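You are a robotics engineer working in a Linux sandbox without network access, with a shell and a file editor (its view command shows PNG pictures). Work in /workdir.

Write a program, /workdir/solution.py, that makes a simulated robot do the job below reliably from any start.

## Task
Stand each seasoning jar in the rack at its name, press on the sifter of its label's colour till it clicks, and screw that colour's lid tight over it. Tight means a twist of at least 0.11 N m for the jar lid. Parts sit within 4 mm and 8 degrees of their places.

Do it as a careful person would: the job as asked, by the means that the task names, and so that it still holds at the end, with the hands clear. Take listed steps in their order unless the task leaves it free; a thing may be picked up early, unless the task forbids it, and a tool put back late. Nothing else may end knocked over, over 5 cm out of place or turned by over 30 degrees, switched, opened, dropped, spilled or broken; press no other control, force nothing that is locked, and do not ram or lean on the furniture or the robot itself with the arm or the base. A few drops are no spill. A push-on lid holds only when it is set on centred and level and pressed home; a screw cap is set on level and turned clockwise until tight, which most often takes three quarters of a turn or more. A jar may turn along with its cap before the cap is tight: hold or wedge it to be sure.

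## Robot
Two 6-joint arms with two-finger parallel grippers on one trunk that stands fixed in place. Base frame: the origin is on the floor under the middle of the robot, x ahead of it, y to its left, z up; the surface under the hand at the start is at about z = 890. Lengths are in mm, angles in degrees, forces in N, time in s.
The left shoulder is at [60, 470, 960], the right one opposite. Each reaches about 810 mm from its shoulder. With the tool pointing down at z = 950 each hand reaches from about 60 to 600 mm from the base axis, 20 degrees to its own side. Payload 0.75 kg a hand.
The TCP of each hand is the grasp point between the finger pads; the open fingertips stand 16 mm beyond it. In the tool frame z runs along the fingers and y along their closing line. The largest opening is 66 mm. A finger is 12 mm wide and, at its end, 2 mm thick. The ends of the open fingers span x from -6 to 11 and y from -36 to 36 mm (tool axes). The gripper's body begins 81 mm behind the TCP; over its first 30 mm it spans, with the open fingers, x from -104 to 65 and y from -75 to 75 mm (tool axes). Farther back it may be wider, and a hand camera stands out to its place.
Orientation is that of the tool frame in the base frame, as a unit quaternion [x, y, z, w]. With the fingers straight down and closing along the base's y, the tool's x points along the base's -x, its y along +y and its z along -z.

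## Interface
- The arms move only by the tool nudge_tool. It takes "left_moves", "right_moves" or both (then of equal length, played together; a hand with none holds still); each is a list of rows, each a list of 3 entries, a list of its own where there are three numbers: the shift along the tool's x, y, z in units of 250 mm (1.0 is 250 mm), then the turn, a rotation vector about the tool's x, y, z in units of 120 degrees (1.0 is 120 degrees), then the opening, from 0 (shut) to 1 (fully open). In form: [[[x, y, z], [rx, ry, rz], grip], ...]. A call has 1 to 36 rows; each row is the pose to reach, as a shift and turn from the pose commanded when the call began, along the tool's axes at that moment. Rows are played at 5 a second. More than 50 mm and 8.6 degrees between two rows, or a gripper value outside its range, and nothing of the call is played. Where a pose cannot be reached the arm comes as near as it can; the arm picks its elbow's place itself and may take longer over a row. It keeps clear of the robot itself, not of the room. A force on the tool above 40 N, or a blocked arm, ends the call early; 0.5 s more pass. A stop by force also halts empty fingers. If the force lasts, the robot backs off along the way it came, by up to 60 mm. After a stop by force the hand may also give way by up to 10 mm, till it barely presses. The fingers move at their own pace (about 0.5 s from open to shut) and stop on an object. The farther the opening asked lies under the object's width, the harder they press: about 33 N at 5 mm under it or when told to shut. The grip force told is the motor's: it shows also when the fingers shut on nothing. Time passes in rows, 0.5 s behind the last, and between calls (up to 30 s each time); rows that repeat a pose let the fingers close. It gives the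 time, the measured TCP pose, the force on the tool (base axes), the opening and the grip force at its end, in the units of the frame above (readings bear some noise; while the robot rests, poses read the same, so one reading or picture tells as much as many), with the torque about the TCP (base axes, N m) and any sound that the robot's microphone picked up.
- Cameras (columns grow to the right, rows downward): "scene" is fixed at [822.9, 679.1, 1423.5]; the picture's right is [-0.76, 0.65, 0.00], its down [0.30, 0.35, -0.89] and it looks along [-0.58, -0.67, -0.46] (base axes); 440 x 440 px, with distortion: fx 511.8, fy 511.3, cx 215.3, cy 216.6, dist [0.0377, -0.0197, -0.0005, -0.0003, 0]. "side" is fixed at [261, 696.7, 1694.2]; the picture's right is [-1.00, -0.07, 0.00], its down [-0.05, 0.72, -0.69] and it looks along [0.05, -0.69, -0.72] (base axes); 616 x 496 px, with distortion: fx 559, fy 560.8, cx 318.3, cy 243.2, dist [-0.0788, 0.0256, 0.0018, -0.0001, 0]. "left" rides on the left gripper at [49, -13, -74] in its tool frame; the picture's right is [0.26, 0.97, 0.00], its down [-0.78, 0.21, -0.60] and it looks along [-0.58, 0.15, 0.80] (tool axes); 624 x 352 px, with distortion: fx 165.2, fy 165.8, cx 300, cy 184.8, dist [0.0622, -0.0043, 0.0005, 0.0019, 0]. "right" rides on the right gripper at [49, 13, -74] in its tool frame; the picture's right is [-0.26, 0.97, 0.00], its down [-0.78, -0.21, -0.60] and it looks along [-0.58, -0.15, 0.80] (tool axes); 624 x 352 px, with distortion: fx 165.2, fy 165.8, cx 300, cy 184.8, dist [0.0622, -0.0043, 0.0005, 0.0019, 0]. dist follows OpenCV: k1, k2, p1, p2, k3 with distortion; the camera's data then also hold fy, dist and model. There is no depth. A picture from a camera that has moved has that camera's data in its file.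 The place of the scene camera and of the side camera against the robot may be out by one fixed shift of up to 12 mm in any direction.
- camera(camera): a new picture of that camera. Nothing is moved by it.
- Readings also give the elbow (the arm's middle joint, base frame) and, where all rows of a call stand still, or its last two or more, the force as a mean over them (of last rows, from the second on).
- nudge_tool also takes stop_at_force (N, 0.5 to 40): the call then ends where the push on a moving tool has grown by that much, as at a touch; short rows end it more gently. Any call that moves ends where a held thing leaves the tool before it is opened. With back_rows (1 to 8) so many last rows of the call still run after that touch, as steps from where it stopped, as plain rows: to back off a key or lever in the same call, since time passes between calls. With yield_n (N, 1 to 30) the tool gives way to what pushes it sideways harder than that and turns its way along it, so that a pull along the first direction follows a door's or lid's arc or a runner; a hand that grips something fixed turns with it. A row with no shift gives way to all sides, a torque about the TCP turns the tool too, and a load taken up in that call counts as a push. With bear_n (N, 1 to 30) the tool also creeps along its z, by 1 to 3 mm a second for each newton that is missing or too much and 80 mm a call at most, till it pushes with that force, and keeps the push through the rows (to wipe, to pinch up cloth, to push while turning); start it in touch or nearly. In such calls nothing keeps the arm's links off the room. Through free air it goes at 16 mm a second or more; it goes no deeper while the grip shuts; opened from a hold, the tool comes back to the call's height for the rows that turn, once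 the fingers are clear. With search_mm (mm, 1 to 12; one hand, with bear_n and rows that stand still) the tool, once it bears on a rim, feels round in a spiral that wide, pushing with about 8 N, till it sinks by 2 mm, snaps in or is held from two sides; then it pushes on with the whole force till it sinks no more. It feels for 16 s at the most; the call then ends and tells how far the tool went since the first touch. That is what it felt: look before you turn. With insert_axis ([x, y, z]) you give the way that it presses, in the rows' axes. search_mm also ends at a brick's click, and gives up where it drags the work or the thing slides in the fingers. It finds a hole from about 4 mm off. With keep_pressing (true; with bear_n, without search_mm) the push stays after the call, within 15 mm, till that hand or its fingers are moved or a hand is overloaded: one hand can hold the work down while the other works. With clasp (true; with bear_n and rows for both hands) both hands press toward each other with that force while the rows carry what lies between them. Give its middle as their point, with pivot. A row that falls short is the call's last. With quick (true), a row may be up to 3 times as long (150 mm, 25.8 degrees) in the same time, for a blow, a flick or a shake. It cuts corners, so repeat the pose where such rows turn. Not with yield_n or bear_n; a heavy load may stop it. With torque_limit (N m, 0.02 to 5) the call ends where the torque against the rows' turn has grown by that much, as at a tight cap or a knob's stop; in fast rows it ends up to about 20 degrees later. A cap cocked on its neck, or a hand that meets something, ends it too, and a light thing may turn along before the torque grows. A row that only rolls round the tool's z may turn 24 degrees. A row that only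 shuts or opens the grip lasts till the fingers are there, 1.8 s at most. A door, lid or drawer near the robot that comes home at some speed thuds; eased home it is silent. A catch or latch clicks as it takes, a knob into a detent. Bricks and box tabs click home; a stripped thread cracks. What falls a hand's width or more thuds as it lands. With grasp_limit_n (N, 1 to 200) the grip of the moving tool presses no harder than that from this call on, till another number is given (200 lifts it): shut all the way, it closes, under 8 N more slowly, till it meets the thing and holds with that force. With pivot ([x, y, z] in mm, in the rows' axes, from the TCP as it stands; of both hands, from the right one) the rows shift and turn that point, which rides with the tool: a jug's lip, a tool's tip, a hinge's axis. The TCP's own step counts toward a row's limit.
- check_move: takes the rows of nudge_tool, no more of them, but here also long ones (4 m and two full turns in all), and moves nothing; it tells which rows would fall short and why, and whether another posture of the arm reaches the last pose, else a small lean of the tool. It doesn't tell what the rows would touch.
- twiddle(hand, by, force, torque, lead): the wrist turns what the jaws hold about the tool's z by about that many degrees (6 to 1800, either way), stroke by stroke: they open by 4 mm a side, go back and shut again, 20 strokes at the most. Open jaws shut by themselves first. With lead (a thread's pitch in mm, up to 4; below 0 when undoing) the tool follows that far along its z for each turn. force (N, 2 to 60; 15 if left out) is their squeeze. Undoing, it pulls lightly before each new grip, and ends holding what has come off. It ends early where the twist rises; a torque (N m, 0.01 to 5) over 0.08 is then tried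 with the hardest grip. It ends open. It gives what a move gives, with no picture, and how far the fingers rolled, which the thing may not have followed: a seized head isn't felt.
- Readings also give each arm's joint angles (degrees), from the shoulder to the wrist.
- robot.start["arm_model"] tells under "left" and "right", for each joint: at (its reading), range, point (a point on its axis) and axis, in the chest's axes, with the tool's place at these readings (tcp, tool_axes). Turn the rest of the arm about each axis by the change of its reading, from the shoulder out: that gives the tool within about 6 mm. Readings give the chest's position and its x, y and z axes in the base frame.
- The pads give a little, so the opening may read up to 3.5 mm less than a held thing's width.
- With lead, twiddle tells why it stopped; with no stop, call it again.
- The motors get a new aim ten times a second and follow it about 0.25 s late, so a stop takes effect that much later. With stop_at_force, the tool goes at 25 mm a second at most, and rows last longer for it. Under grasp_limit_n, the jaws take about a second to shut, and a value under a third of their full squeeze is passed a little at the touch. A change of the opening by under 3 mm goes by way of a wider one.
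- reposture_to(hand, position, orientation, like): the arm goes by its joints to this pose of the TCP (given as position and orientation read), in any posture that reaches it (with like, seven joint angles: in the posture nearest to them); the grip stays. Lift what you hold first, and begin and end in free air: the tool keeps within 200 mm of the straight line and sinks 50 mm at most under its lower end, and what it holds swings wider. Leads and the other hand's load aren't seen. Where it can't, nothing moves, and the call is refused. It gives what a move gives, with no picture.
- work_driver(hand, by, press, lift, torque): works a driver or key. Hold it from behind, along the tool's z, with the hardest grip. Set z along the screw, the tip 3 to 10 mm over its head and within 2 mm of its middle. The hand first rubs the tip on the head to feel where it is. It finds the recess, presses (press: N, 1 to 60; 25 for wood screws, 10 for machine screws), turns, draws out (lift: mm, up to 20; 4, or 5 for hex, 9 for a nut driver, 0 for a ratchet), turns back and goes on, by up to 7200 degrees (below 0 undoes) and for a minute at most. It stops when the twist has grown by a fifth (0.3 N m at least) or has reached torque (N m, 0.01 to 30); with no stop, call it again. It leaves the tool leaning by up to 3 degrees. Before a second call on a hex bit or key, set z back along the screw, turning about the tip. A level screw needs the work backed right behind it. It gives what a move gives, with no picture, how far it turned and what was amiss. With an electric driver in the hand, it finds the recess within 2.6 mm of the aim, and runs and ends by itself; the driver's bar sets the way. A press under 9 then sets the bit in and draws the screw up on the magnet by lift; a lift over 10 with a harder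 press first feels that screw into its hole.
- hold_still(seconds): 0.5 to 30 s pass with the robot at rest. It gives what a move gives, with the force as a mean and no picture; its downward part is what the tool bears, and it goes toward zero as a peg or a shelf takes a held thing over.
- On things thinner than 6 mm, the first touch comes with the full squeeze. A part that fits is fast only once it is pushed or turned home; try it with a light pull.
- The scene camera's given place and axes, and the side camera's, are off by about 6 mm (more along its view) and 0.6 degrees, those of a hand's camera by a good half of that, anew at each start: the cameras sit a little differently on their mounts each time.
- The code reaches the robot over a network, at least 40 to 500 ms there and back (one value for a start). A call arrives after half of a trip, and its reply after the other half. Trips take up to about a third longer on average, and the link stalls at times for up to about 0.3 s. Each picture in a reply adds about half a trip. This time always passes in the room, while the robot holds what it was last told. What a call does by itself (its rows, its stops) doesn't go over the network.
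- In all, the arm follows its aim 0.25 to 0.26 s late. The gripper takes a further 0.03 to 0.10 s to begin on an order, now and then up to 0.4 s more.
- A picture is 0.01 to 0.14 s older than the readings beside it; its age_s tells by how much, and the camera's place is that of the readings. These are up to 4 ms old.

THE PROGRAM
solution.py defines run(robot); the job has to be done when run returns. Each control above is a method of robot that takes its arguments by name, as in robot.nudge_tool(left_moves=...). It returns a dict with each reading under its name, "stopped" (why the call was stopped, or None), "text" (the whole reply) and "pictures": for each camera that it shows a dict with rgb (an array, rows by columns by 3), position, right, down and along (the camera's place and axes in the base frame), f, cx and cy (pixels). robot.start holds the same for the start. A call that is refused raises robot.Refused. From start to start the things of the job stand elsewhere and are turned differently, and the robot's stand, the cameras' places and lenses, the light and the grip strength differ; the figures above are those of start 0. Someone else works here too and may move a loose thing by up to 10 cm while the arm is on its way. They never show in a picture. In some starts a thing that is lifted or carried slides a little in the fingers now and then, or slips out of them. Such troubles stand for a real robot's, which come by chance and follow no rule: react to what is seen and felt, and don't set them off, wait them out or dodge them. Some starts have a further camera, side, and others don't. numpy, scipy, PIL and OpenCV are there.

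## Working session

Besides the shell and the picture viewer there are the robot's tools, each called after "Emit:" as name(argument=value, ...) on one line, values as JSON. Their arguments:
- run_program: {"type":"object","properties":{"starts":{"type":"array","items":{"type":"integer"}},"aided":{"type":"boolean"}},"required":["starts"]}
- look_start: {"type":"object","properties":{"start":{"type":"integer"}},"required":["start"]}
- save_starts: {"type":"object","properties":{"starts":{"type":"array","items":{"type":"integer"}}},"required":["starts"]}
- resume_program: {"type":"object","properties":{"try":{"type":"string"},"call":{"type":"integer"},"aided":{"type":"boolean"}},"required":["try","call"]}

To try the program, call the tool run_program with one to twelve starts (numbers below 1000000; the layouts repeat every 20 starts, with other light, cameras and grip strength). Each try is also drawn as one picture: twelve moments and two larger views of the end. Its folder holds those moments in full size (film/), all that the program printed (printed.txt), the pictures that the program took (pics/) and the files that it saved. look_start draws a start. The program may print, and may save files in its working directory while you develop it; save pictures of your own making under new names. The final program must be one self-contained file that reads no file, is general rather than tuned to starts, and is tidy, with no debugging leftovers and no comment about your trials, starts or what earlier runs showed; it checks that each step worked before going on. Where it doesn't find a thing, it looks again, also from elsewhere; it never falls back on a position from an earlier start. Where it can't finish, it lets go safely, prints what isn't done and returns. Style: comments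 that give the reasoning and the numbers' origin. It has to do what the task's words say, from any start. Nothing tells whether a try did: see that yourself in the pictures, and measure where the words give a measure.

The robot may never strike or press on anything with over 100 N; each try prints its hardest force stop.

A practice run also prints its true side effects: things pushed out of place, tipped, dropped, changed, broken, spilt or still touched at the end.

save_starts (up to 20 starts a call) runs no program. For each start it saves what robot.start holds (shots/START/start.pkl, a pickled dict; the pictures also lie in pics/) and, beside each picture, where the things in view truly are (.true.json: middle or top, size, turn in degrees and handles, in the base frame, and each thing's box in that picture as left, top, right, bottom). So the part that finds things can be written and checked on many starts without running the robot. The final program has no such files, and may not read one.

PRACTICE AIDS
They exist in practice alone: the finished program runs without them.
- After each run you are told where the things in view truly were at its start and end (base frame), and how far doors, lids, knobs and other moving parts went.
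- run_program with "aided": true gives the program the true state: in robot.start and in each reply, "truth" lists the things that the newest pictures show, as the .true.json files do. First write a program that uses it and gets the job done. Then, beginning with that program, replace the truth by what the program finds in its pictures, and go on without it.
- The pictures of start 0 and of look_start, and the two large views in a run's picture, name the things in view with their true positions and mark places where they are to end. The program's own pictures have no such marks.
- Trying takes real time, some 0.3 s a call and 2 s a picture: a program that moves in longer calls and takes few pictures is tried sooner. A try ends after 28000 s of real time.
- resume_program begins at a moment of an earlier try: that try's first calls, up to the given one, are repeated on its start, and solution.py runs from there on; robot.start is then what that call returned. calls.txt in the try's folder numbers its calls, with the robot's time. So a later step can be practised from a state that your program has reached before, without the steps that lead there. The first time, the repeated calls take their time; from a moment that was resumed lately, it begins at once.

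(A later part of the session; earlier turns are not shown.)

View /tmp/a.png

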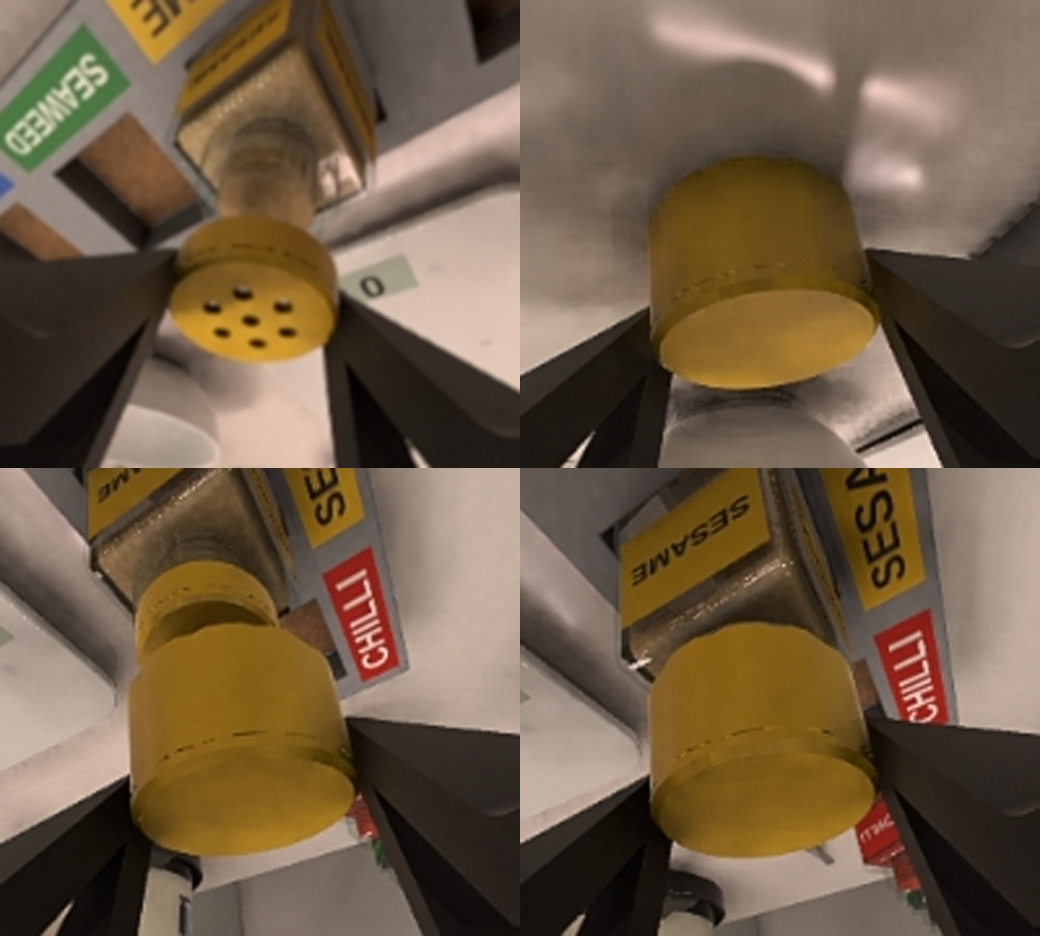

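```bash
cd /workdir; ls; wc -l src/*.py dev/*.py; cat src/a_geometry.py src/b_pictures.py
```

```text
dev
ov.py
ov.txt
pics
runs
shots
solution.py
src
start0
t1.py
  126 src/a_geometry.py
  134 src/b_pictures.py
  220 src/c_things.py
  145 src/d_scene.py
  196 src/e_arm.py
   23 dev/core.py
   19 dev/e1.py
   52 dev/e2.py
   30 dev/e3.py
   14 dev/e4.py
   11 dev/f1.py
   27 dev/f2.py
   38 dev/f3.py
   20 dev/f4.py
   18 dev/j1.py
   24 dev/k1.py
   11 dev/k2.py
   15 dev/kin0.py
   42 dev/lib0.py
   25 dev/p1.py
   34 dev/rec.py
   13 dev/t10.py
   37 dev/t11.py
   11 dev/t12.py
   23 dev/t2.py
   10 dev/t3.py
   25 dev/t4.py
   30 dev/t5.py
   45 dev/t6.py
   11 dev/t7.py
   28 dev/t8.py
   21 dev/t9.py
  175 dev/v0.py
   20 dev/w1.py
   13 dev/w2.py
   88 dev/x1.py
   24 dev/x2.py
 1798 total
"""Rack four seasoning jars, press their sifters on and screw their lids tight.

The arms are soft and their readings are degrees off, so nothing is done by dead reckoning.
One Kalman filter holds the arms' errors and the places of all things, and every picture of a
hand camera corrects both by the edges that it shows.  Lengths are in mm; angles are in radians
where they are not marked as degrees.
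"""
import itertools

import cv2
import numpy as np
from scipy.spatial import ConvexHull
from scipy.spatial.transform import Rotation

DEG = np.pi / 180
COUNTER = 890.0  # height of the counter, from the task


# ---------------------------------------------------------------------------------- geometry

def pose(turn=(0, 0, 0), at=(0, 0, 0)):
    """The 4 x 4 pose with a rotation vector and an origin."""
    T = np.eye(4)
    T[:3, :3] = cv2.Rodrigues(np.array(turn, float))[0]
    T[:3, 3] = at
    return T


def inv(T):
    out = np.eye(4)
    out[:3, :3] = T[:3, :3].T
    out[:3, 3] = -T[:3, 3] @ T[:3, :3]
    return out


def carry(T, points):
    return points @ T[:3, :3].T + T[:3, 3]


def turn_of(T):
    return Rotation.from_matrix(T[:3, :3]).as_rotvec()


def yaw_of(T):
    return np.arctan2(T[1, 0], T[0, 0])


def tilt_of(T):
    return np.arccos(np.clip(T[2, 2], -1, 1))


def wrap(angle, period=2 * np.pi):
    return (angle + period / 2) % period - period / 2


def adjoint(T):
    """Takes a small (shift, turn) in the frame T to the same motion in T's parent frame."""
    out = np.zeros((6, 6))
    out[:3, :3] = out[3:, 3:] = T[:3, :3]
    out[:3, 3:] = np.cross(T[:3, 3], T[:3, :3].T).T
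    return out


def box(low, high):
    return np.array(list(itertools.product(*zip(low, high))), float)


def ring(radius, z, count=16):
    angles = np.arange(count) * 2 * np.pi / count
    return np.stack([radius * np.cos(angles), radius * np.sin(angles), np.full(count, z)], 1)


def solid(*points):
    """A convex body as the planes (outward normal, offset) that bound the points."""
    return np.unique(ConvexHull(np.vstack(points)).equations.round(6), axis=0)


def hidden(planes, eye, points, margin):
    """Which points lie in or behind a convex body, grown by a margin, as seen from the eye."""
    start = planes[:, :3] @ eye + planes[:, 3] - margin
    rate = (points - eye) @ planes[:, :3].T
    cut = -start / np.where(np.abs(rate) < 1e-9, 1e-9, rate)
    enter = np.where(rate < 0, cut, -9).max(1)
    leave = np.where(rate >= 0, cut, 9).min(1)
    return (enter < leave) & (enter < 1) & (leave > 0)


# -------------------------------------------------------------------------------- kinematics

# The links, as robot.start["arm_model"] gives them: the elbow is 300 mm along the upper arm
# and 59.55 mm off it.
SHOULDER = {"left": np.array([60.0, 470.0, 960.0]), "right": np.array([60.0, -470.0, 960.0])}
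CRANK = np.arctan2(59.55, 300)
UPPER, FORE, HAND = np.hypot(59.55, 300), 300.0, 199.7


def links(q):
    """The frames of the six joints and of the TCP, from the shoulder."""
    steps = [((0, 0, q[0]), 0), ((0, q[1] + CRANK, 0), 0), ((0, q[2] - CRANK, 0), UPPER),
             ((0, 0, q[3]), FORE), ((0, q[4], 0), 0), ((0, 0, q[5]), 0), ((0, 0, 0), HAND)]
    return list(itertools.accumulate((pose(turn, (0, 0, z)) for turn, z in steps), np.matmul))


def screws(q):
    """Columns: how each joint moves the hand, as (shift at the shoulder, turn)."""
    frames = links(q)
    return np.stack([adjoint(T)[:, k] for T, k in zip(frames, (5, 4, 4, 5, 4, 5))], 1)


def joints_for(T):
    """The elbow-up joint angles that bring the TCP to T, given from the shoulder."""
    wrist = T[:3, 3] - HAND * T[:3, 2]
    swing = np.arctan2(wrist[1], wrist[0])
    bend = np.arccos(np.clip((wrist @ wrist - UPPER**2 - FORE**2) / (2 * UPPER * FORE), -1, 1))
    slope = (np.arctan2(np.hypot(*wrist[:2]), wrist[2])
             - np.arctan2(FORE * np.sin(bend), UPPER + FORE * np.cos(bend)))
    M = inv(pose((0, 0, swing)) @ pose((0, slope + bend, 0))) @ T
    return np.array([swing, slope - CRANK, bend + CRANK, np.arctan2(M[1, 2], M[0, 2]),
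                     np.arccos(np.clip(M[2, 2], -1, 1)), np.arctan2(M[2, 1], -M[2, 0])])


def tool_pose(at, heading, lean):
    """Fingers down, closing on a level line, their tips leaning out along the heading."""
    return pose((0, 0, heading), at) @ pose((0, np.pi - lean, 0))


# ---------------------------------------------------------------------------------- pictures

# Hue and its tolerance (degrees).  Jar label, rack plate, sifter and lid of a set share it.
HUES = {"red": (1, 18), "yellow": (46, 14), "green": (125, 40), "blue": (217, 35)}


def sample(image, pixels):
    """Bilinear values at an array of (column, row) positions."""
    grid = pixels.astype(np.float32).reshape(len(pixels), -1, 2)
    values = cv2.remap(image, grid, None, cv2.INTER_LINEAR, borderMode=cv2.BORDER_REPLICATE)
    return values.reshape(pixels.shape[:-1] + image.shape[2:])


class View:
    """A picture, its lens, and one map for each kind of edge: high inside, low outside."""

    def __init__(self, picture):
        self.pose = pose(at=picture["position"])
        axes = np.array([picture["right"], picture["down"], picture["along"]]).T
        self.pose[:3, :3] = Rotation.from_matrix(axes).as_matrix()
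        self.focal = np.array([picture["f"], picture.get("fy", picture["f"])])
        self.centre = np.array([picture["cx"], picture["cy"]]) - 0.5  # pixel middles are whole
        self.lens = np.array(picture.get("dist", [0] * 5), float)
        # Most of every picture is pale counter, which gives the colour cast and the exposure.
        rgb = picture["rgb"].astype(np.float32) / 255
        some = rgb[::3, ::3].reshape(-1, 3)
        top = some.max(1)
        pale = (some.min(1) > 0.65 * top) & (top > 0.3) & (top < 0.95)
        if pale.sum() > 100:
            white = np.median(some[pale] / top[pale, None], 0) * np.percentile(top[pale], 60)
            rgb /= white.astype(np.float32)
        self.rgb = rgb
        hue, saturation, value = cv2.split(cv2.cvtColor(rgb, cv2.COLOR_RGB2HSV))
        self.maps = {"dark": -0.4 * np.log(rgb[..., 2] + 0.05)}
        for colour, (middle, width) in HUES.items():
            chroma = saturation * value * np.exp(-(wrap(hue - middle, 360) / width) ** 4)
            self.maps[colour] = chroma / (value + 0.08)
            # A label can have the hue of the spice behind it, but is always the more vivid.
            self.maps[colour + " label"] = 0.45 * np.log(chroma + 0.05)

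    def project(self, points):
        local = carry(inv(self.pose), points)
        flat = local[..., :2] / np.maximum(local[..., 2:], 1e-3)
        flat *= np.minimum(1, 2.6 / (np.linalg.norm(flat, axis=-1, keepdims=True) + 1e-9))
        x, y = flat[..., :1], flat[..., 1:]
        r2 = x * x + y * y
        k1, k2, p1, p2, k3 = self.lens
        skew = np.concatenate([2 * p1 * x * y + p2 * (r2 + 2 * x * x),
                               2 * p2 * x * y + p1 * (r2 + 2 * y * y)], -1)
        return (flat * (1 + r2 * (k1 + r2 * (k2 + r2 * k3))) + skew) * self.focal + self.centre

    def shows(self, pixels, border=3):
        size = np.array(self.rgb.shape[1::-1])
        return ((pixels > border) & (pixels < size - 1 - border)).all(-1)

    def spot(self, pixel, z):
        """Where the ray through a pixel meets a level plane; None where it runs upward."""
        matrix = np.array([[self.focal[0], 0, self.centre[0]], [0, self.focal[1], self.centre[1]],
                           [0, 0, 1]])
        flat = cv2.undistortPoints(np.array([[pixel]], float), matrix, self.lens).ravel()
        ray, eye = self.pose[:3, :3] @ np.append(flat, 1), self.pose[:3, 3]
        return eye + ray * (z - eye[2]) / ray[2] if ray[2] < -0.15 else None

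    def blobs(self, colour):
        """The middles of a colour's patches; closing joins a plate across its lettering."""
        mask = (self.maps[colour + " label"] > -0.7) & (self.maps[colour] > 0.3)
        mask = cv2.morphologyEx(mask.astype(np.uint8), cv2.MORPH_CLOSE, np.ones((3, 3)))
        _, _, stats, middles = cv2.connectedComponentsWithStats(mask)
        return middles[1:][stats[1:, cv2.CC_STAT_AREA] >= 12]

    def edge_offsets(self, name, pixels, normals, reach=2.0):
        """How far outward of each pixel the edge lies, and whether it is a clean one."""
        steps = np.arange(-reach, reach + 0.1, 0.5)
        line = pixels[:, None] + steps[:, None] * normals[:, None]
        drop = (sample(self.maps[name], line - normals[:, None])
                - sample(self.maps[name], line + normals[:, None]))
        offset = steps[np.argmax(drop * np.exp(-0.5 * (steps / reach) ** 2), 1)]
        # Blur mixes the two sides' colours in proportion, so summing the inner colour's share
        # across the edge places it to a fraction of a pixel, whatever the map's curve is.
        across = np.arange(-2.5, 2.6, 0.5)
        for _ in range(2):
            mix = sample(self.rgb, pixels[:, None]
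                         + (offset[:, None] + across)[..., None] * normals[:, None])
            outer = mix[:, -2:].mean(1)
            step = mix[:, :2].mean(1) - outer
            size = (step * step).sum(1) + 1e-6
            share = ((mix[:, 1:-1] - outer[:, None]) * step[:, None]).sum(2) / size[:, None]
            change = np.trapezoid(share, dx=0.5, axis=1) - 2
            offset = offset + np.clip(change, -1, 1)
        return offset, (drop.max(1) > 0.1) & (np.abs(change) < 0.3) & (size > 0.06**2)


# An outline is an array of samples, each with three rows: a point on the edge, the piece of
# edge that it stands for, and the direction out of the face.

def straight(a, b, outward, step):
    a, b = np.array(a, float), np.array(b, float)
    length = np.linalg.norm(b - a)
    count = max(2, int((length - 3) / step))  # corners are blurred, so 1.5 mm stay out
    points = a + np.linspace(1.5, length - 1.5, count)[:, None] * (b - a) / length
    return np.stack(np.broadcast_arrays(points, (b - a) / count, np.array(outward, float)), 1)


def rectangle(middle, u, v, step):
    middle, u, v = (np.array(x, float) for x in (middle, u, v))
    return np.vstack([straight(middle + a - b, middle + a + b, a / np.linalg.norm(a), step)
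                      for a, b in ((u, v), (-u, v), (v, u), (-v, u))])


def circle(radius, z, step):
    out = ring(1, 0, max(16, int(2 * np.pi * radius / step)))
    piece = np.cross((0, 0, 1), out) * 2 * np.pi * radius / len(out)
    return np.stack([out * radius + (0, 0, z), piece, out], 1)


def drum(radius, low, high, eye, step):
    """The silhouette of an upright cylinder: each rim where only one of its faces is seen."""
    parts = []
    for z, face_seen in ((high, eye[2] > high), (low, eye[2] < low)):
        rim = circle(radius, z, step)
        side_seen = ((eye - rim[:, 0]) * rim[:, 2]).sum(1) > 0
        rim = rim[side_seen != face_seen]
        if not face_seen:
            rim[:, 2] = (0, 0, 1 if z == high else -1)
        parts.append(rim)
    away = np.hypot(*eye[:2])
    if away > 1.05 * radius:
        for side in (-1, 1):
            angle = np.arctan2(eye[1], eye[0]) + side * np.arccos(radius / away)
            out = np.array([np.cos(angle), np.sin(angle), 0])
            parts.append(straight(out * radius + (0, 0, low), out * radius + (0, 0, high), out, step))
    return np.vstack(parts)
```

```bash
cd /workdir; cat src/c_things.py
```

```text
# ------------------------------------------------------------------------------------ things

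class Frame:
    """A rigid body whose pose against its parent takes six places in the filter's state."""

    def __init__(self, parent=None, local=None):
        self.parent, self.local, self.slot = parent, np.eye(4) if local is None else local, None

    def world(self):
        return self.parent.world() @ self.local if self.parent else self.local

    def motion(self):
        return adjoint(self.world())

    def correct(self, step):
        self.local = self.local @ pose(step[3:], step[:3])

    def jacobian(self, size):
        """How the state's errors move this body in the world."""
        J = self.parent.jacobian(size) if self.parent else np.zeros((6, size))
        if self.slot:
            J[:, self.slot] += self.motion()
        return J


class Joints(Frame):
    """The chain from shoulder to TCP; its six states are the errors of the joints' readings."""

    def __init__(self, parent):
        super().__init__(parent)
        self.read, self.error = np.zeros(6), np.zeros(6)

    def motion(self):
        return adjoint(self.parent.world()) @ screws(self.read + self.error)

    def correct(self, step):
        self.error = self.error + step
        self.local = links(self.read + self.error)[-1]


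# The things' measures were taken from calibrated pictures.  A thing's frame lies in the middle
# of its underside, with z up.

class Thing(Frame):
    def __init__(self, colour, local):
        super().__init__(None, local)
        self.colour = colour
        self.seen = self.shown = 0.0  # in the last picture: share of its edges found, in view

    def __str__(self):
        return f"{self.colour} {type(self).__name__.lower()}"


class Cap(Thing):
    def outlines(self, eye, step):
        return {self.colour: drum(self.rim, *self.band, eye, step)}


class Sifter(Cap):
    radius, height = 18.0, 11.0
    rim, band = 18.0, (0.0, 10.1)  # the silhouette, which ends at the bevels
    solids = [solid(ring(radius, 0), ring(radius, height))]


class Lid(Cap):
    radius, height = 23.0, 27.0
    rim, band = 22.8, (0.2, 26.0)
    solids = [solid(ring(radius, 0), ring(radius, height))]


class Jar(Thing):
    half, shoulder, radius, height = 22.0, 58.0, 17.5, 78.0  # a square body under a round neck
    label_half, label_band = 18.0, (25.0, 51.0)
    solids = [solid(box((-half, -half, 0), (half, half, shoulder))),
              solid(ring(radius, shoulder), ring(radius, height))]

    def outlines(self, eye, step):
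        """The glass hardly shows, but each side bears a label.  Those seen edge-on stay out."""
        low, high = self.label_band
        labels = [np.zeros((0, 3, 3))]
        for out in ring(1, 0, 4):
            middle = out * self.half + (0, 0, (low + high) / 2)
            if (eye - middle) @ out > 0.25 * np.linalg.norm(eye - middle):
                labels.append(rectangle(middle, np.cross((0, 0, self.label_half), out),
                                        (0, 0, (high - low) / 2), step))
        return {self.colour + " label": np.vstack(labels)}


class Rack(Thing):
    height, pitch, floor = 28.0, 72.0, 10.0
    pocket_y, pocket_half = 8.25, 23.4
    plate_y, plate_z, plate_half = -28.9, 28.5, (30.9, 8.9)
    solids = [solid(box((-146, -42, 0), (146, 42, height)))]

    def __init__(self, order, local):
        super().__init__("seasoning", local)
        self.places = {colour: (k - 1.5) * self.pitch for k, colour in enumerate(order)}

    def seat(self, colour):
        """Where the jar of a colour stands, in the rack's frame."""
        return pose(at=(self.places[colour], self.pocket_y, self.floor))

    def outlines(self, eye, step):
        half, (long, short) = self.pocket_half, self.plate_half
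        parts = {colour: rectangle((x, self.plate_y, self.plate_z), (long, 0, 0), (0, short, 0), step)
                 for colour, x in self.places.items()}
        parts["dark"] = np.vstack([rectangle((x, self.pocket_y, self.height), (half, 0, 0),
                                             (0, half, 0), step) for x in self.places.values()])
        return parts


class Fingers(Thing):
    """The hand's own fingers.  They hide things, and their edges tell where its camera sits."""

    # One finger in the tool frame, y counted from half the opening.  It is a wedge that toes in
    # toward its tip, on a rounded root.
    edges = [((-0.7, -0.1, 11.5), (-19.1, 5.0, -40), (-1, 0, 0)),
             ((10.3, 2.4, 11.5), (18.5, 19.1, -28), (1, 0.5, 0)),
             ((-0.5, -0.2, 13.4), (9.0, 0.0, 14.6), (0, 0, 1))]
    wedge = np.array([(0, 0, 13.4), (9.3, 0, 14.6), (9.7, 1.3, 14.6), (0, 1.3, 13.4),
                      (-25, 6.5, -57), (27, 6.5, -57), (24.5, 31, -57), (-22, 31, -57)])
    root = np.array([(x, y, z) for y in (6, 36) for x, z in
                     ((22, -44), (29, -47), (33, -53), (32, -61), (24, -81), (-22, -81), (-22, -57))])

    def __init__(self, tool):
        super().__init__("black", np.eye(4))
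        self.parent = tool

    def open_to(self, gap):
        self.gap = gap
        self.solids = [solid((part + (0, gap / 2, 0)) * (1, side, 1))
                       for part in (self.wedge, self.root) for side in (-1, 1)]

    def outlines(self, eye, step):
        one = np.vstack([straight(a, b, out, 2.5) for a, b, out in self.edges])
        one[:, 0, 1] += self.gap / 2
        both = np.vstack([one, one * (1, -1, 1)])
        # The root of the finger nearer to the camera covers the far end of its outer edge.
        covered = (both[:, 0, 1] * eye[1] > 0) & (both[:, 0, 0] > 0) & (both[:, 0, 2] < -15)
        return {"dark": both[~covered]}


class Sight:
    """The edges of one thing that a view should show, if the thing is where it is thought."""

    def __init__(self, view, thing, others):
        self.view, self.thing = view, thing
        T, eye = thing.world(), view.pose[:3, 3]
        step = np.clip(2 * np.linalg.norm(eye - T[:3, 3]) / view.focal[0], 1.5, 4)  # about 2 px
        outlines = thing.outlines(carry(inv(T), eye), step)
        names = np.concatenate([[name] * len(part) for name, part in outlines.items()])
        edges = np.vstack(list(outlines.values())) @ T[:3, :3].T
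        edges[:, 0] += T[:3, 3]
        keep = view.shows(view.project(edges[:, 0])) & ((edges[:, 0] - eye) @ view.pose[:3, 2] > 5)
        for other in others:
            if other is not thing and keep.any():
                back = inv(other.world())
                for planes in other.solids:
                    keep[keep] = ~hidden(planes, carry(back, eye), carry(back, edges[keep, 0]), 1.2)
        self.share = keep.mean() if keep.sum() >= 6 else 0.0
        self.names, self.points = names[keep], edges[keep, 0]
        if not self.share:
            return
        pixels = view.project(self.points)
        lens = (view.project(self.points[:, None] + 0.05 * np.eye(3)) - pixels[:, None]) / 0.05
        along, outward = np.einsum("nki,nij->knj", edges[keep, 1:], lens)
        length = np.linalg.norm(along, axis=1) + 1e-9
        self.normals = along[:, ::-1] * (1, -1) / length[:, None]
        self.normals *= np.sign((self.normals * outward).sum(1))[:, None]
        self.weights = np.minimum(1, length / 3)  # blur ties samples within 3 px together
        # Pixels by which each edge moves outward for a small motion of the thing.
        push = np.einsum("nij,nj->ni", lens, self.normals)
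        self.rows = np.hstack([push, np.cross(self.points, push)])

    def moved(self, motions, which=slice(None)):
        points = self.points[which]
        return self.view.project(points + motions[..., None, :3]
                                 + np.cross(motions[..., None, 3:], points))

    def contrast(self, motions, width):
        """For each trial motion, the share of the outline that parts inside from outside."""
        total = np.zeros(len(motions))
        some = np.arange(0, len(self.points), len(self.points) // 90 + 1)
        for name in set(self.names[some]):
            which = some[self.names[some] == name]
            pixels, step = self.moved(motions, which), width * self.normals[which]
            image = self.view.maps[name]
            drop = sample(image, pixels - step) - sample(image, pixels + step)
            total += (np.clip(drop / 0.25, -0.3, 1) * self.view.shows(pixels)) @ self.weights[which]
        return total / self.weights[some].sum()

    def lock_on(self, doubt):
        """The motion, within a covariance, that lays the outline best onto the picture.

        A random search that narrows round its best try until edges can be read directly.
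        """
        values, axes = np.linalg.eigh(doubt)
        root = axes * np.sqrt(np.maximum(values, 0))
        spread = np.sqrt(((self.rows @ root) ** 2).sum(1).mean())  # in pixels
        random, best, scale = np.random.default_rng(0), np.zeros(6), 1.3
        while spread * scale > 0.7:
            count = int(np.clip(40 * (spread * scale) ** 2, 120, 1500))
            tries = best + scale * np.vstack([np.zeros(6), random.normal(size=(count, 6))])
            score = self.contrast(tries @ root.T, np.clip(0.4 * spread * scale, 1.2, 3))
            best = tries[np.argmax(score - 0.004 * (tries**2).sum(1))]
            scale *= 0.45
        return root @ best

    def offsets(self, motion):
        """Each edge's offset from where it was expected, read near the moved outline."""
        pixels = self.moved(motion)
        offset, clean = np.zeros(len(pixels)), np.zeros(len(pixels), bool)
        for name in set(self.names):
            which = self.names == name
            offset[which], clean[which] = self.view.edge_offsets(name, pixels[which],
                                                                 self.normals[which])
        offset += 0.2 * (self.names == "dark")  # bright ground eats into dark shapes
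        return offset + self.rows @ motion, clean & self.view.shows(pixels)
```

```bash
cd /workdir; cat src/d_scene.py
```

```text
# ------------------------------------------------------------------------------------ filter

def spreads(shift, turn):
    """Six standard deviations from shifts in mm and turns in degrees, one or three of each."""
    return np.concatenate([np.broadcast_to(shift, 3), np.broadcast_to(turn, 3) * DEG])


class Scene:
    """An iterated Kalman filter over the poses of all frames."""

    def __init__(self):
        self.frames, self.things, self.cov = [], [], np.zeros((0, 0))

    def add(self, frame, doubt):
        frame.slot = slice(len(self.cov), len(self.cov) + 6)
        self.frames.append(frame)
        self.cov = np.pad(self.cov, (0, 6))
        self.loosen(frame, doubt)
        return frame

    def loosen(self, frame, doubt):
        """The frame may have moved by this much along and about its own axes."""
        self.cov[frame.slot, frame.slot] += np.diag(np.square(doubt))

    def put(self, frame, parent, local, doubt):
        """Forget where the frame was and start anew from this pose."""
        frame.parent, frame.local = parent, local
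        self.cov[frame.slot] = self.cov[:, frame.slot] = 0
        self.loosen(frame, doubt)

    def between(self, thing, camera):
        return thing.jacobian(len(self.cov)) - camera.jacobian(len(self.cov))

    def weigh(self, rows, misses, weights, so_far, scales):
        """The state's correction and covariance; outliers lose weight as the scale narrows."""
        step = np.zeros(len(self.cov))
        for scale in scales:
            robust = weights / (1 + ((misses - rows @ step) / scale) ** 2) ** 2
            system = np.eye(len(step)) + self.cov @ (rows.T @ (rows * robust[:, None]))
            step = np.linalg.solve(system, self.cov @ (rows.T @ (robust * misses)) - so_far)
        for frame in self.frames:
            frame.correct(step[frame.slot])
        cov = np.linalg.solve(system, self.cov)
        return step, (cov + cov.T) / 2

    def update(self, view, camera, things, screens):
        """Correct the state by the edges of these things; the screens may hide them."""
        so_far, cov = np.zeros(len(self.cov)), self.cov
        for thing in things:
            thing.seen = thing.shown = 0.0
        for _ in range(4):
            view.pose = camera.world()
            rows, misses, weights, read = [], [], [], []
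            for thing in things:
                sight = Sight(view, thing, screens)
                thing.shown = sight.share
                if not sight.share:
                    continue
                J = self.between(thing, camera)
                motion = sight.lock_on(J @ cov @ J.T)
                offset, clean = sight.offsets(motion)
                read.append((sight, sight.rows @ J, offset, clean))
                # A few chance edges must not drag a thing that isn't there.
                if clean @ sight.weights > 0.35 * sight.weights.sum():
                    # Edges scatter by 0.3 px and the shapes hold to 0.15 mm.  Errors of light
                    # and shape are common to a thing, so it counts for 25 samples at most.
                    noise = 0.3**2 + 0.15**2 * (sight.rows[:, :3] ** 2).sum(1)
                    weight = sight.weights * clean
                    rows.append(read[-1][1])
                    misses.append(offset)
                    weights.append(weight / max(1.5, weight.sum() / 25) / noise)
            step = np.zeros(len(self.cov))
            if rows:
                step, cov = self.weigh(np.vstack(rows), np.concatenate(misses),
                                       np.concatenate(weights), so_far, (20, 6, 2, 1, 0.7, 0.7))
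                so_far += step
            for sight, J, offset, clean in read:
                fits = clean & (np.abs(offset - J @ step) < 1.2)
                sight.thing.seen = fits @ sight.weights / sight.weights.sum()
            if all(np.abs(J @ step).max() < 0.5 for _, J, _, _ in read):
                break
        self.cov = cov
        view.pose = camera.world()


def standing(at, yaw=0.0):
    return pose((0, 0, yaw), (at[0], at[1], COUNTER))


def match(view, thing, screens, doubt):
    """Move a thing within its doubt to fit one view, and tell how sure the fit is (0 to 1)."""
    for shrink in (1, 0.3):
        sight = Sight(view, thing, screens)
        if sight.share < 0.4:
            return 0.0
        root = thing.motion() * doubt * shrink
        thing.correct(np.linalg.solve(thing.motion(), sight.lock_on(root @ root.T)))
    sight = Sight(view, thing, screens)
    if sight.share < 0.4:
        return 0.0
    offset, clean = sight.offsets(np.zeros(6))
    found = (clean & (np.abs(offset) < 1.2)) @ sight.weights
    # Short outlines fit by chance, so five samples' worth is counted as missing.
    return min(found / (sight.weights.sum() + 5), sight.contrast(np.zeros((1, 6)), 1.5)[0])


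def candidates(view, kind, colour, screens):
    """Things of a kind that may stand on the counter at a colour's patches, with their scores."""
    for pixel in view.blobs(colour):
        at = view.spot(pixel, COUNTER + kind.height / 2)
        if at is None or not (150 < at[0] < 720 and abs(at[1]) < 650):
            continue
        starts = [(at, 0.0)]
        if kind is Jar:  # the patch may be the whole jar or only a label on its near side
            away = at[:2] - view.pose[:2, 3]
            starts = [(at[:2] + away / np.linalg.norm(away) * back, yaw * DEG)
                      for back in (0, 18) for yaw in (0, 30, 60)]
        for start in starts:
            thing = kind(colour, standing(*start))
            doubt = spreads((7, 7, 0), (0, 0, 10)) if kind is Jar else spreads((4, 4, 0), 0)
            yield match(view, thing, screens, doubt), thing


def rack_candidates(view):
    """Racks that fit a row of one patch of each colour, in any order and either way round."""
    spots = [[at[:2] for at in (view.spot(pixel, COUNTER + Rack.plate_z)
                                for pixel in view.blobs(colour)) if at is not None]
             for colour in HUES]
    places = (np.arange(4) - 1.5) * Rack.pitch
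    for four in itertools.product(*spots):
        four = np.array(four)
        middle = four.mean(0)
        if np.abs(four - middle).max() > 3 * Rack.pitch:
            continue
        line = np.linalg.svd(four - middle)[2][0]
        for axis in (line, -line):
            order = np.argsort(four @ axis)
            stretch = (four[order] - middle) @ axis @ places / (places @ places)
            miss = four[order] - middle - stretch * places[:, None] * axis
            # An uncalibrated camera can stretch the row by a quarter, but leaves it straight.
            if 0.75 < stretch < 1.3 and np.abs(miss).max() < 12:
                local = standing(middle, np.arctan2(axis[1], axis[0])) @ pose(at=(0, -Rack.plate_y, 0))
                yield Rack([list(HUES)[k] for k in order], local), four[order]
```

```bash
cd /workdir; cat src/e_arm.py
```

```text
# -------------------------------------------------------------------------------------- arms

OPEN = 66.0  # the largest opening
REACH = 596.0  # shoulder to wrist; the elbow is straight at 606
# The joints' springs (N mm per radian), and how exactly each comes to rest on a small step.
STIFFNESS = np.array([43, 265, 227, 10.4, 37.1, 10.4]) * 1000
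SCATTER = np.array([0.1, 0.2, 0.2, 0.08, 0.08, 0.12]) * DEG


def give(q):
    """How far each joint sags below its aim, and the half width of its friction's dead band.

    Both were measured by comparing aims and readings.  Shoulder and elbow bear the part of the
    arm's weight that the motors don't make up for, and their friction grows with it.
    """
    frames = links(q)
    down = np.cross(frames[1][:3, 1], (0, 0, 1))  # a lever along this turns the joints downward
    elbow = down @ (1.48 * frames[2][:3, 2] + 1.5 * frames[6][:3, 2] - 1.62 * frames[6][:3, 0])
    shoulder = elbow + 3.57 * down @ frames[1][:3, 2]
    sag = -np.array([0, shoulder, elbow, 0, 0, 0]) * 1000 / STIFFNESS
    band = [0.22, 0.14 + 0.096 * abs(shoulder), 0.14 + 0.118 * abs(elbow), 0.16, 0.16, 0.28]
    return sag, np.array(band) * DEG


def read_pose(reply, side):
    T = pose(at=reply[side + "_position"])
    T[:3, :3] = Rotation.from_quat(reply[side + "_orientation"]).as_matrix()
    return T


def read_joints(reply, side):
    """The six joint angles.  They come rounded to 0.1 degrees; the TCP's reading refines them."""
    q = np.delete(reply[side + "_joint angles"], 2) * DEG  # the third of the seven is a dummy
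    if side == "left":
        q *= (-1, 1, 1, -1, 1, -1)  # that arm counts its rolls the other way round
    now, told = links(q)[-1], pose(at=-SHOULDER[side]) @ read_pose(reply, side)
    scale = 1 / spreads(0.1, 0.05)
    J = scale[:, None] * adjoint(pose(at=-now[:3, 3])) @ screws(q)
    miss = scale * np.append(told[:3, 3] - now[:3, 3], turn_of(told @ inv(now)))
    return q + np.linalg.solve(J.T @ J + np.eye(6) / (0.03 * DEG) ** 2, J.T @ miss)


def blend(a, b, share):
    """The pose that share of the way from a to b."""
    T = pose(turn_of(b @ inv(a)) * share) @ a
    T[:3, 3] = a[:3, 3] + (b[:3, 3] - a[:3, 3]) * share
    return T


def raised(T, by):
    return pose(at=(0, 0, by)) @ T


class Arm:
    """One arm, moved by where its hand truly is.  Sag and friction are allowed for by joint."""

    def __init__(self, robot, side, scene):
        self.robot, self.side, self.scene = robot, side, scene
        # The errors to expect: 2 to 6 degrees at the hand and some 3 mm in the camera's mount,
        # by the task; the hand's own frame takes the encoders' rounding, anew after each move.
        self.base = scene.add(Frame(None, pose(at=SHOULDER[side])), spreads(4, (0.4, 0.4, 0)))
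        self.joints = scene.add(Joints(self.base), np.full(6, 3 * DEG))
        self.tool = scene.add(Frame(self.joints), np.zeros(6))
        mount = inv(read_pose(robot.start, side)) @ View(robot.start["pictures"][side]).pose
        self.camera = scene.add(Frame(self.tool, mount), spreads(3, 0.35))
        self.fingers = Fingers(self.tool)
        self.take(robot.start)
        self.aim = self.joints.read + give(self.joints.read)[0]
        self.opening, self.load = OPEN, None

    def take(self, reply):
        """Take over the readings of a reply."""
        before = self.tool.world()
        self.joints.read = read_joints(reply, self.side)
        self.joints.correct(np.zeros(6))
        self.fingers.open_to(reply[self.side + "_finger_gap"])
        self.scene.put(self.tool, self.joints, np.eye(4), spreads(0.25, 0.06))
        # The errors change a little with posture, the more the farther the arm has gone.
        gone = np.linalg.norm((self.tool.world() - before)[:3] * (150, 150, 150, 1))
        self.scene.loosen(self.joints, np.full(6, 0.003 * np.sqrt(gone) * DEG))
        self.reply = reply

    def stretch(self, T):
        """The distance from shoulder to wrist with the TCP at T."""
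        return np.linalg.norm(T[:3, 3] - HAND * T[:3, 2] - self.base.local[:3, 3])

    def bearing(self, at):
        return np.arctan2(*(at[:2] - SHOULDER[self.side][:2])[::-1])

    def within_reach(self, T):
        """T, drawn level toward the shoulder as far as the arm's length demands."""
        wrist = T[:3, 3] - HAND * T[:3, 2] - self.base.local[:3, 3]
        spare = np.sqrt((REACH + 3) ** 2 - wrist[2] ** 2) / np.hypot(*wrist[:2]) - 1
        return pose(at=np.append(wrist[:2] * min(spare, 0), 0)) @ T

    def readings_for(self, T):
        local = inv(self.base.local) @ self.within_reach(T) @ inv(self.tool.local)
        return joints_for(local) - self.joints.error

    def wind_up(self):
        """How far each joint's aim pulls on it now."""
        return self.aim - self.joints.read - give(self.joints.read)[0]

    def play(self, aims, opening=None, free=True, **options):
        """Send the joints' aims as rows.  Free: the hand touches nothing at the end."""
        self.opening = self.opening if opening is None else opening
        for first in range(0, len(aims), 36):
            start, rows = inv(links(self.aim)[-1]), []
            for self.aim in aims[first:first + 36]:
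                T = start @ links(self.aim)[-1]
                rows.append([(T[:3, 3] / 250).tolist(), (turn_of(T) / DEG / 120).tolist(),
                             self.opening / OPEN])
            self.take(self.robot.nudge_tool(**{self.side + "_moves": rows}, **options))
            if self.reply["stopped"]:
                break
        if free or self.reply["stopped"]:
            # A free joint rests within its dead band, so any more is an error of the reckoning.
            pull, band = self.wind_up(), give(self.joints.read)[1]
            self.aim = self.aim - pull + np.clip(pull, -band, band)
        return not self.reply["stopped"]

    def aims_along(self, poses, push=0.0):
        """Aims that lead through the poses, pressing down with a force (N) at the TCP."""
        q, pull, aims = self.joints.read, self.wind_up(), []
        for T, force in zip(poses, np.broadcast_to(push, len(poses))):
            q, before = self.readings_for(T), q
            sag, band = give(q)
            pull = np.clip(pull + 4 * (q - before), -band, band)
            aims.append(q + sag + pull + self.pressing(T, force))
        return aims

    def pressing(self, T, force):
        """What the joints' aims must lead by, to press straight down at T."""
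        wrench = np.array([0, 0, -force, *np.cross(T[:3, 3], (0, 0, -force))])
        return self.joints.motion().T @ wrench / STIFFNESS

    def go(self, *way, pace=32.0, opening=None, free=True):
        """Go straight from pose to pose, easing in and out, by at most pace mm a row."""
        poses = []
        for a, b in zip((self.tool.world(),) + way, way):
            size = max(np.linalg.norm(b[:3, 3] - a[:3, 3]), np.linalg.norm(turn_of(b @ inv(a))) * 330)
            count = int(np.ceil(1.5 * size / pace))
            poses += [blend(a, b, s * s * (3 - 2 * s)) for s in np.arange(1, count + 1) / max(count, 1)]
        return self.play(self.aims_along(poses + [way[-1]]), opening, free)

    def grip(self, opening, free=True, **options):
        """Move the fingers alone."""
        return self.play([self.aim] * 2, opening, free, **options)

    def step(self, change):
        """Turn some joints by small angles, and ease the others off so that they stay put."""
        q = self.joints.read + change
        sag, band = give(q)
        aim = q + sag + np.where(change != 0, np.sign(change) * band, 0.4 * self.wind_up())
        count = 1 + int(np.abs(aim - self.aim).max() / (0.7 * DEG))
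        return list(np.linspace(self.aim, aim, count + 1)[1:]) + [aim]

    def settle(self, body, goal, tolerance):
        """Bring the hand, or what it holds, to a pose within tolerances along the goal's axes.

        Each joint that moves stops a little off, so each try moves only the set of joints that
        is likely to leave the least error.  Returns that error, in tolerances.
        """
        for attempt in range(7):
            now = body.world()
            miss = np.append(goal[:3, 3] - now[:3, 3], turn_of(goal @ inv(now)))
            scale = np.kron(np.eye(2), goal[:3, :3].T) / tolerance[:, None]
            miss, J = scale @ miss, scale @ adjoint(pose(at=-now[:3, 3])) @ self.joints.motion()
            if np.abs(miss).max() < 1 or attempt == 6:
                return np.abs(miss).max()
            options = []
            for used in itertools.product((0, 1), repeat=6):
                # The damping keeps the steps short where the arm is nearly straight.
                K = J * used
                change = np.linalg.solve(K.T @ K + np.eye(6) / (4 * DEG) ** 2, K.T @ miss) * used
                if any(used):
                    options.append((np.sum((miss - J @ change) ** 2) + np.sum((K * SCATTER) ** 2), change))
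            self.play(self.step(min(options, key=lambda option: option[0])[1]))

    def shoulder_arc(self, T, rise):
        """T turned about the shoulder's level axis until it is higher by rise (mm).

        The counter is about as high as the shoulder, so this one joint moves the hand nearly
        straight up and down, while friction holds all that the other five have lined up.
        """
        out = T[:3, 3] - self.base.local[:3, 3]
        axis = np.cross(out, (0, 0, 1)) / np.hypot(*out[:2])
        hub = self.base.local[:3, 3]
        return pose(axis * rise / np.hypot(*out[:2]), hub) @ pose(at=-hub) @ T

    def dip(self, by, free=True):
        """Lower the hand by the shoulder alone."""
        lever = np.hypot(*(self.tool.world()[:2, 3] - self.base.local[:2, 3]))
        return self.play(self.step(np.array([0, by / lever, 0, 0, 0, 0])), free=free)
```

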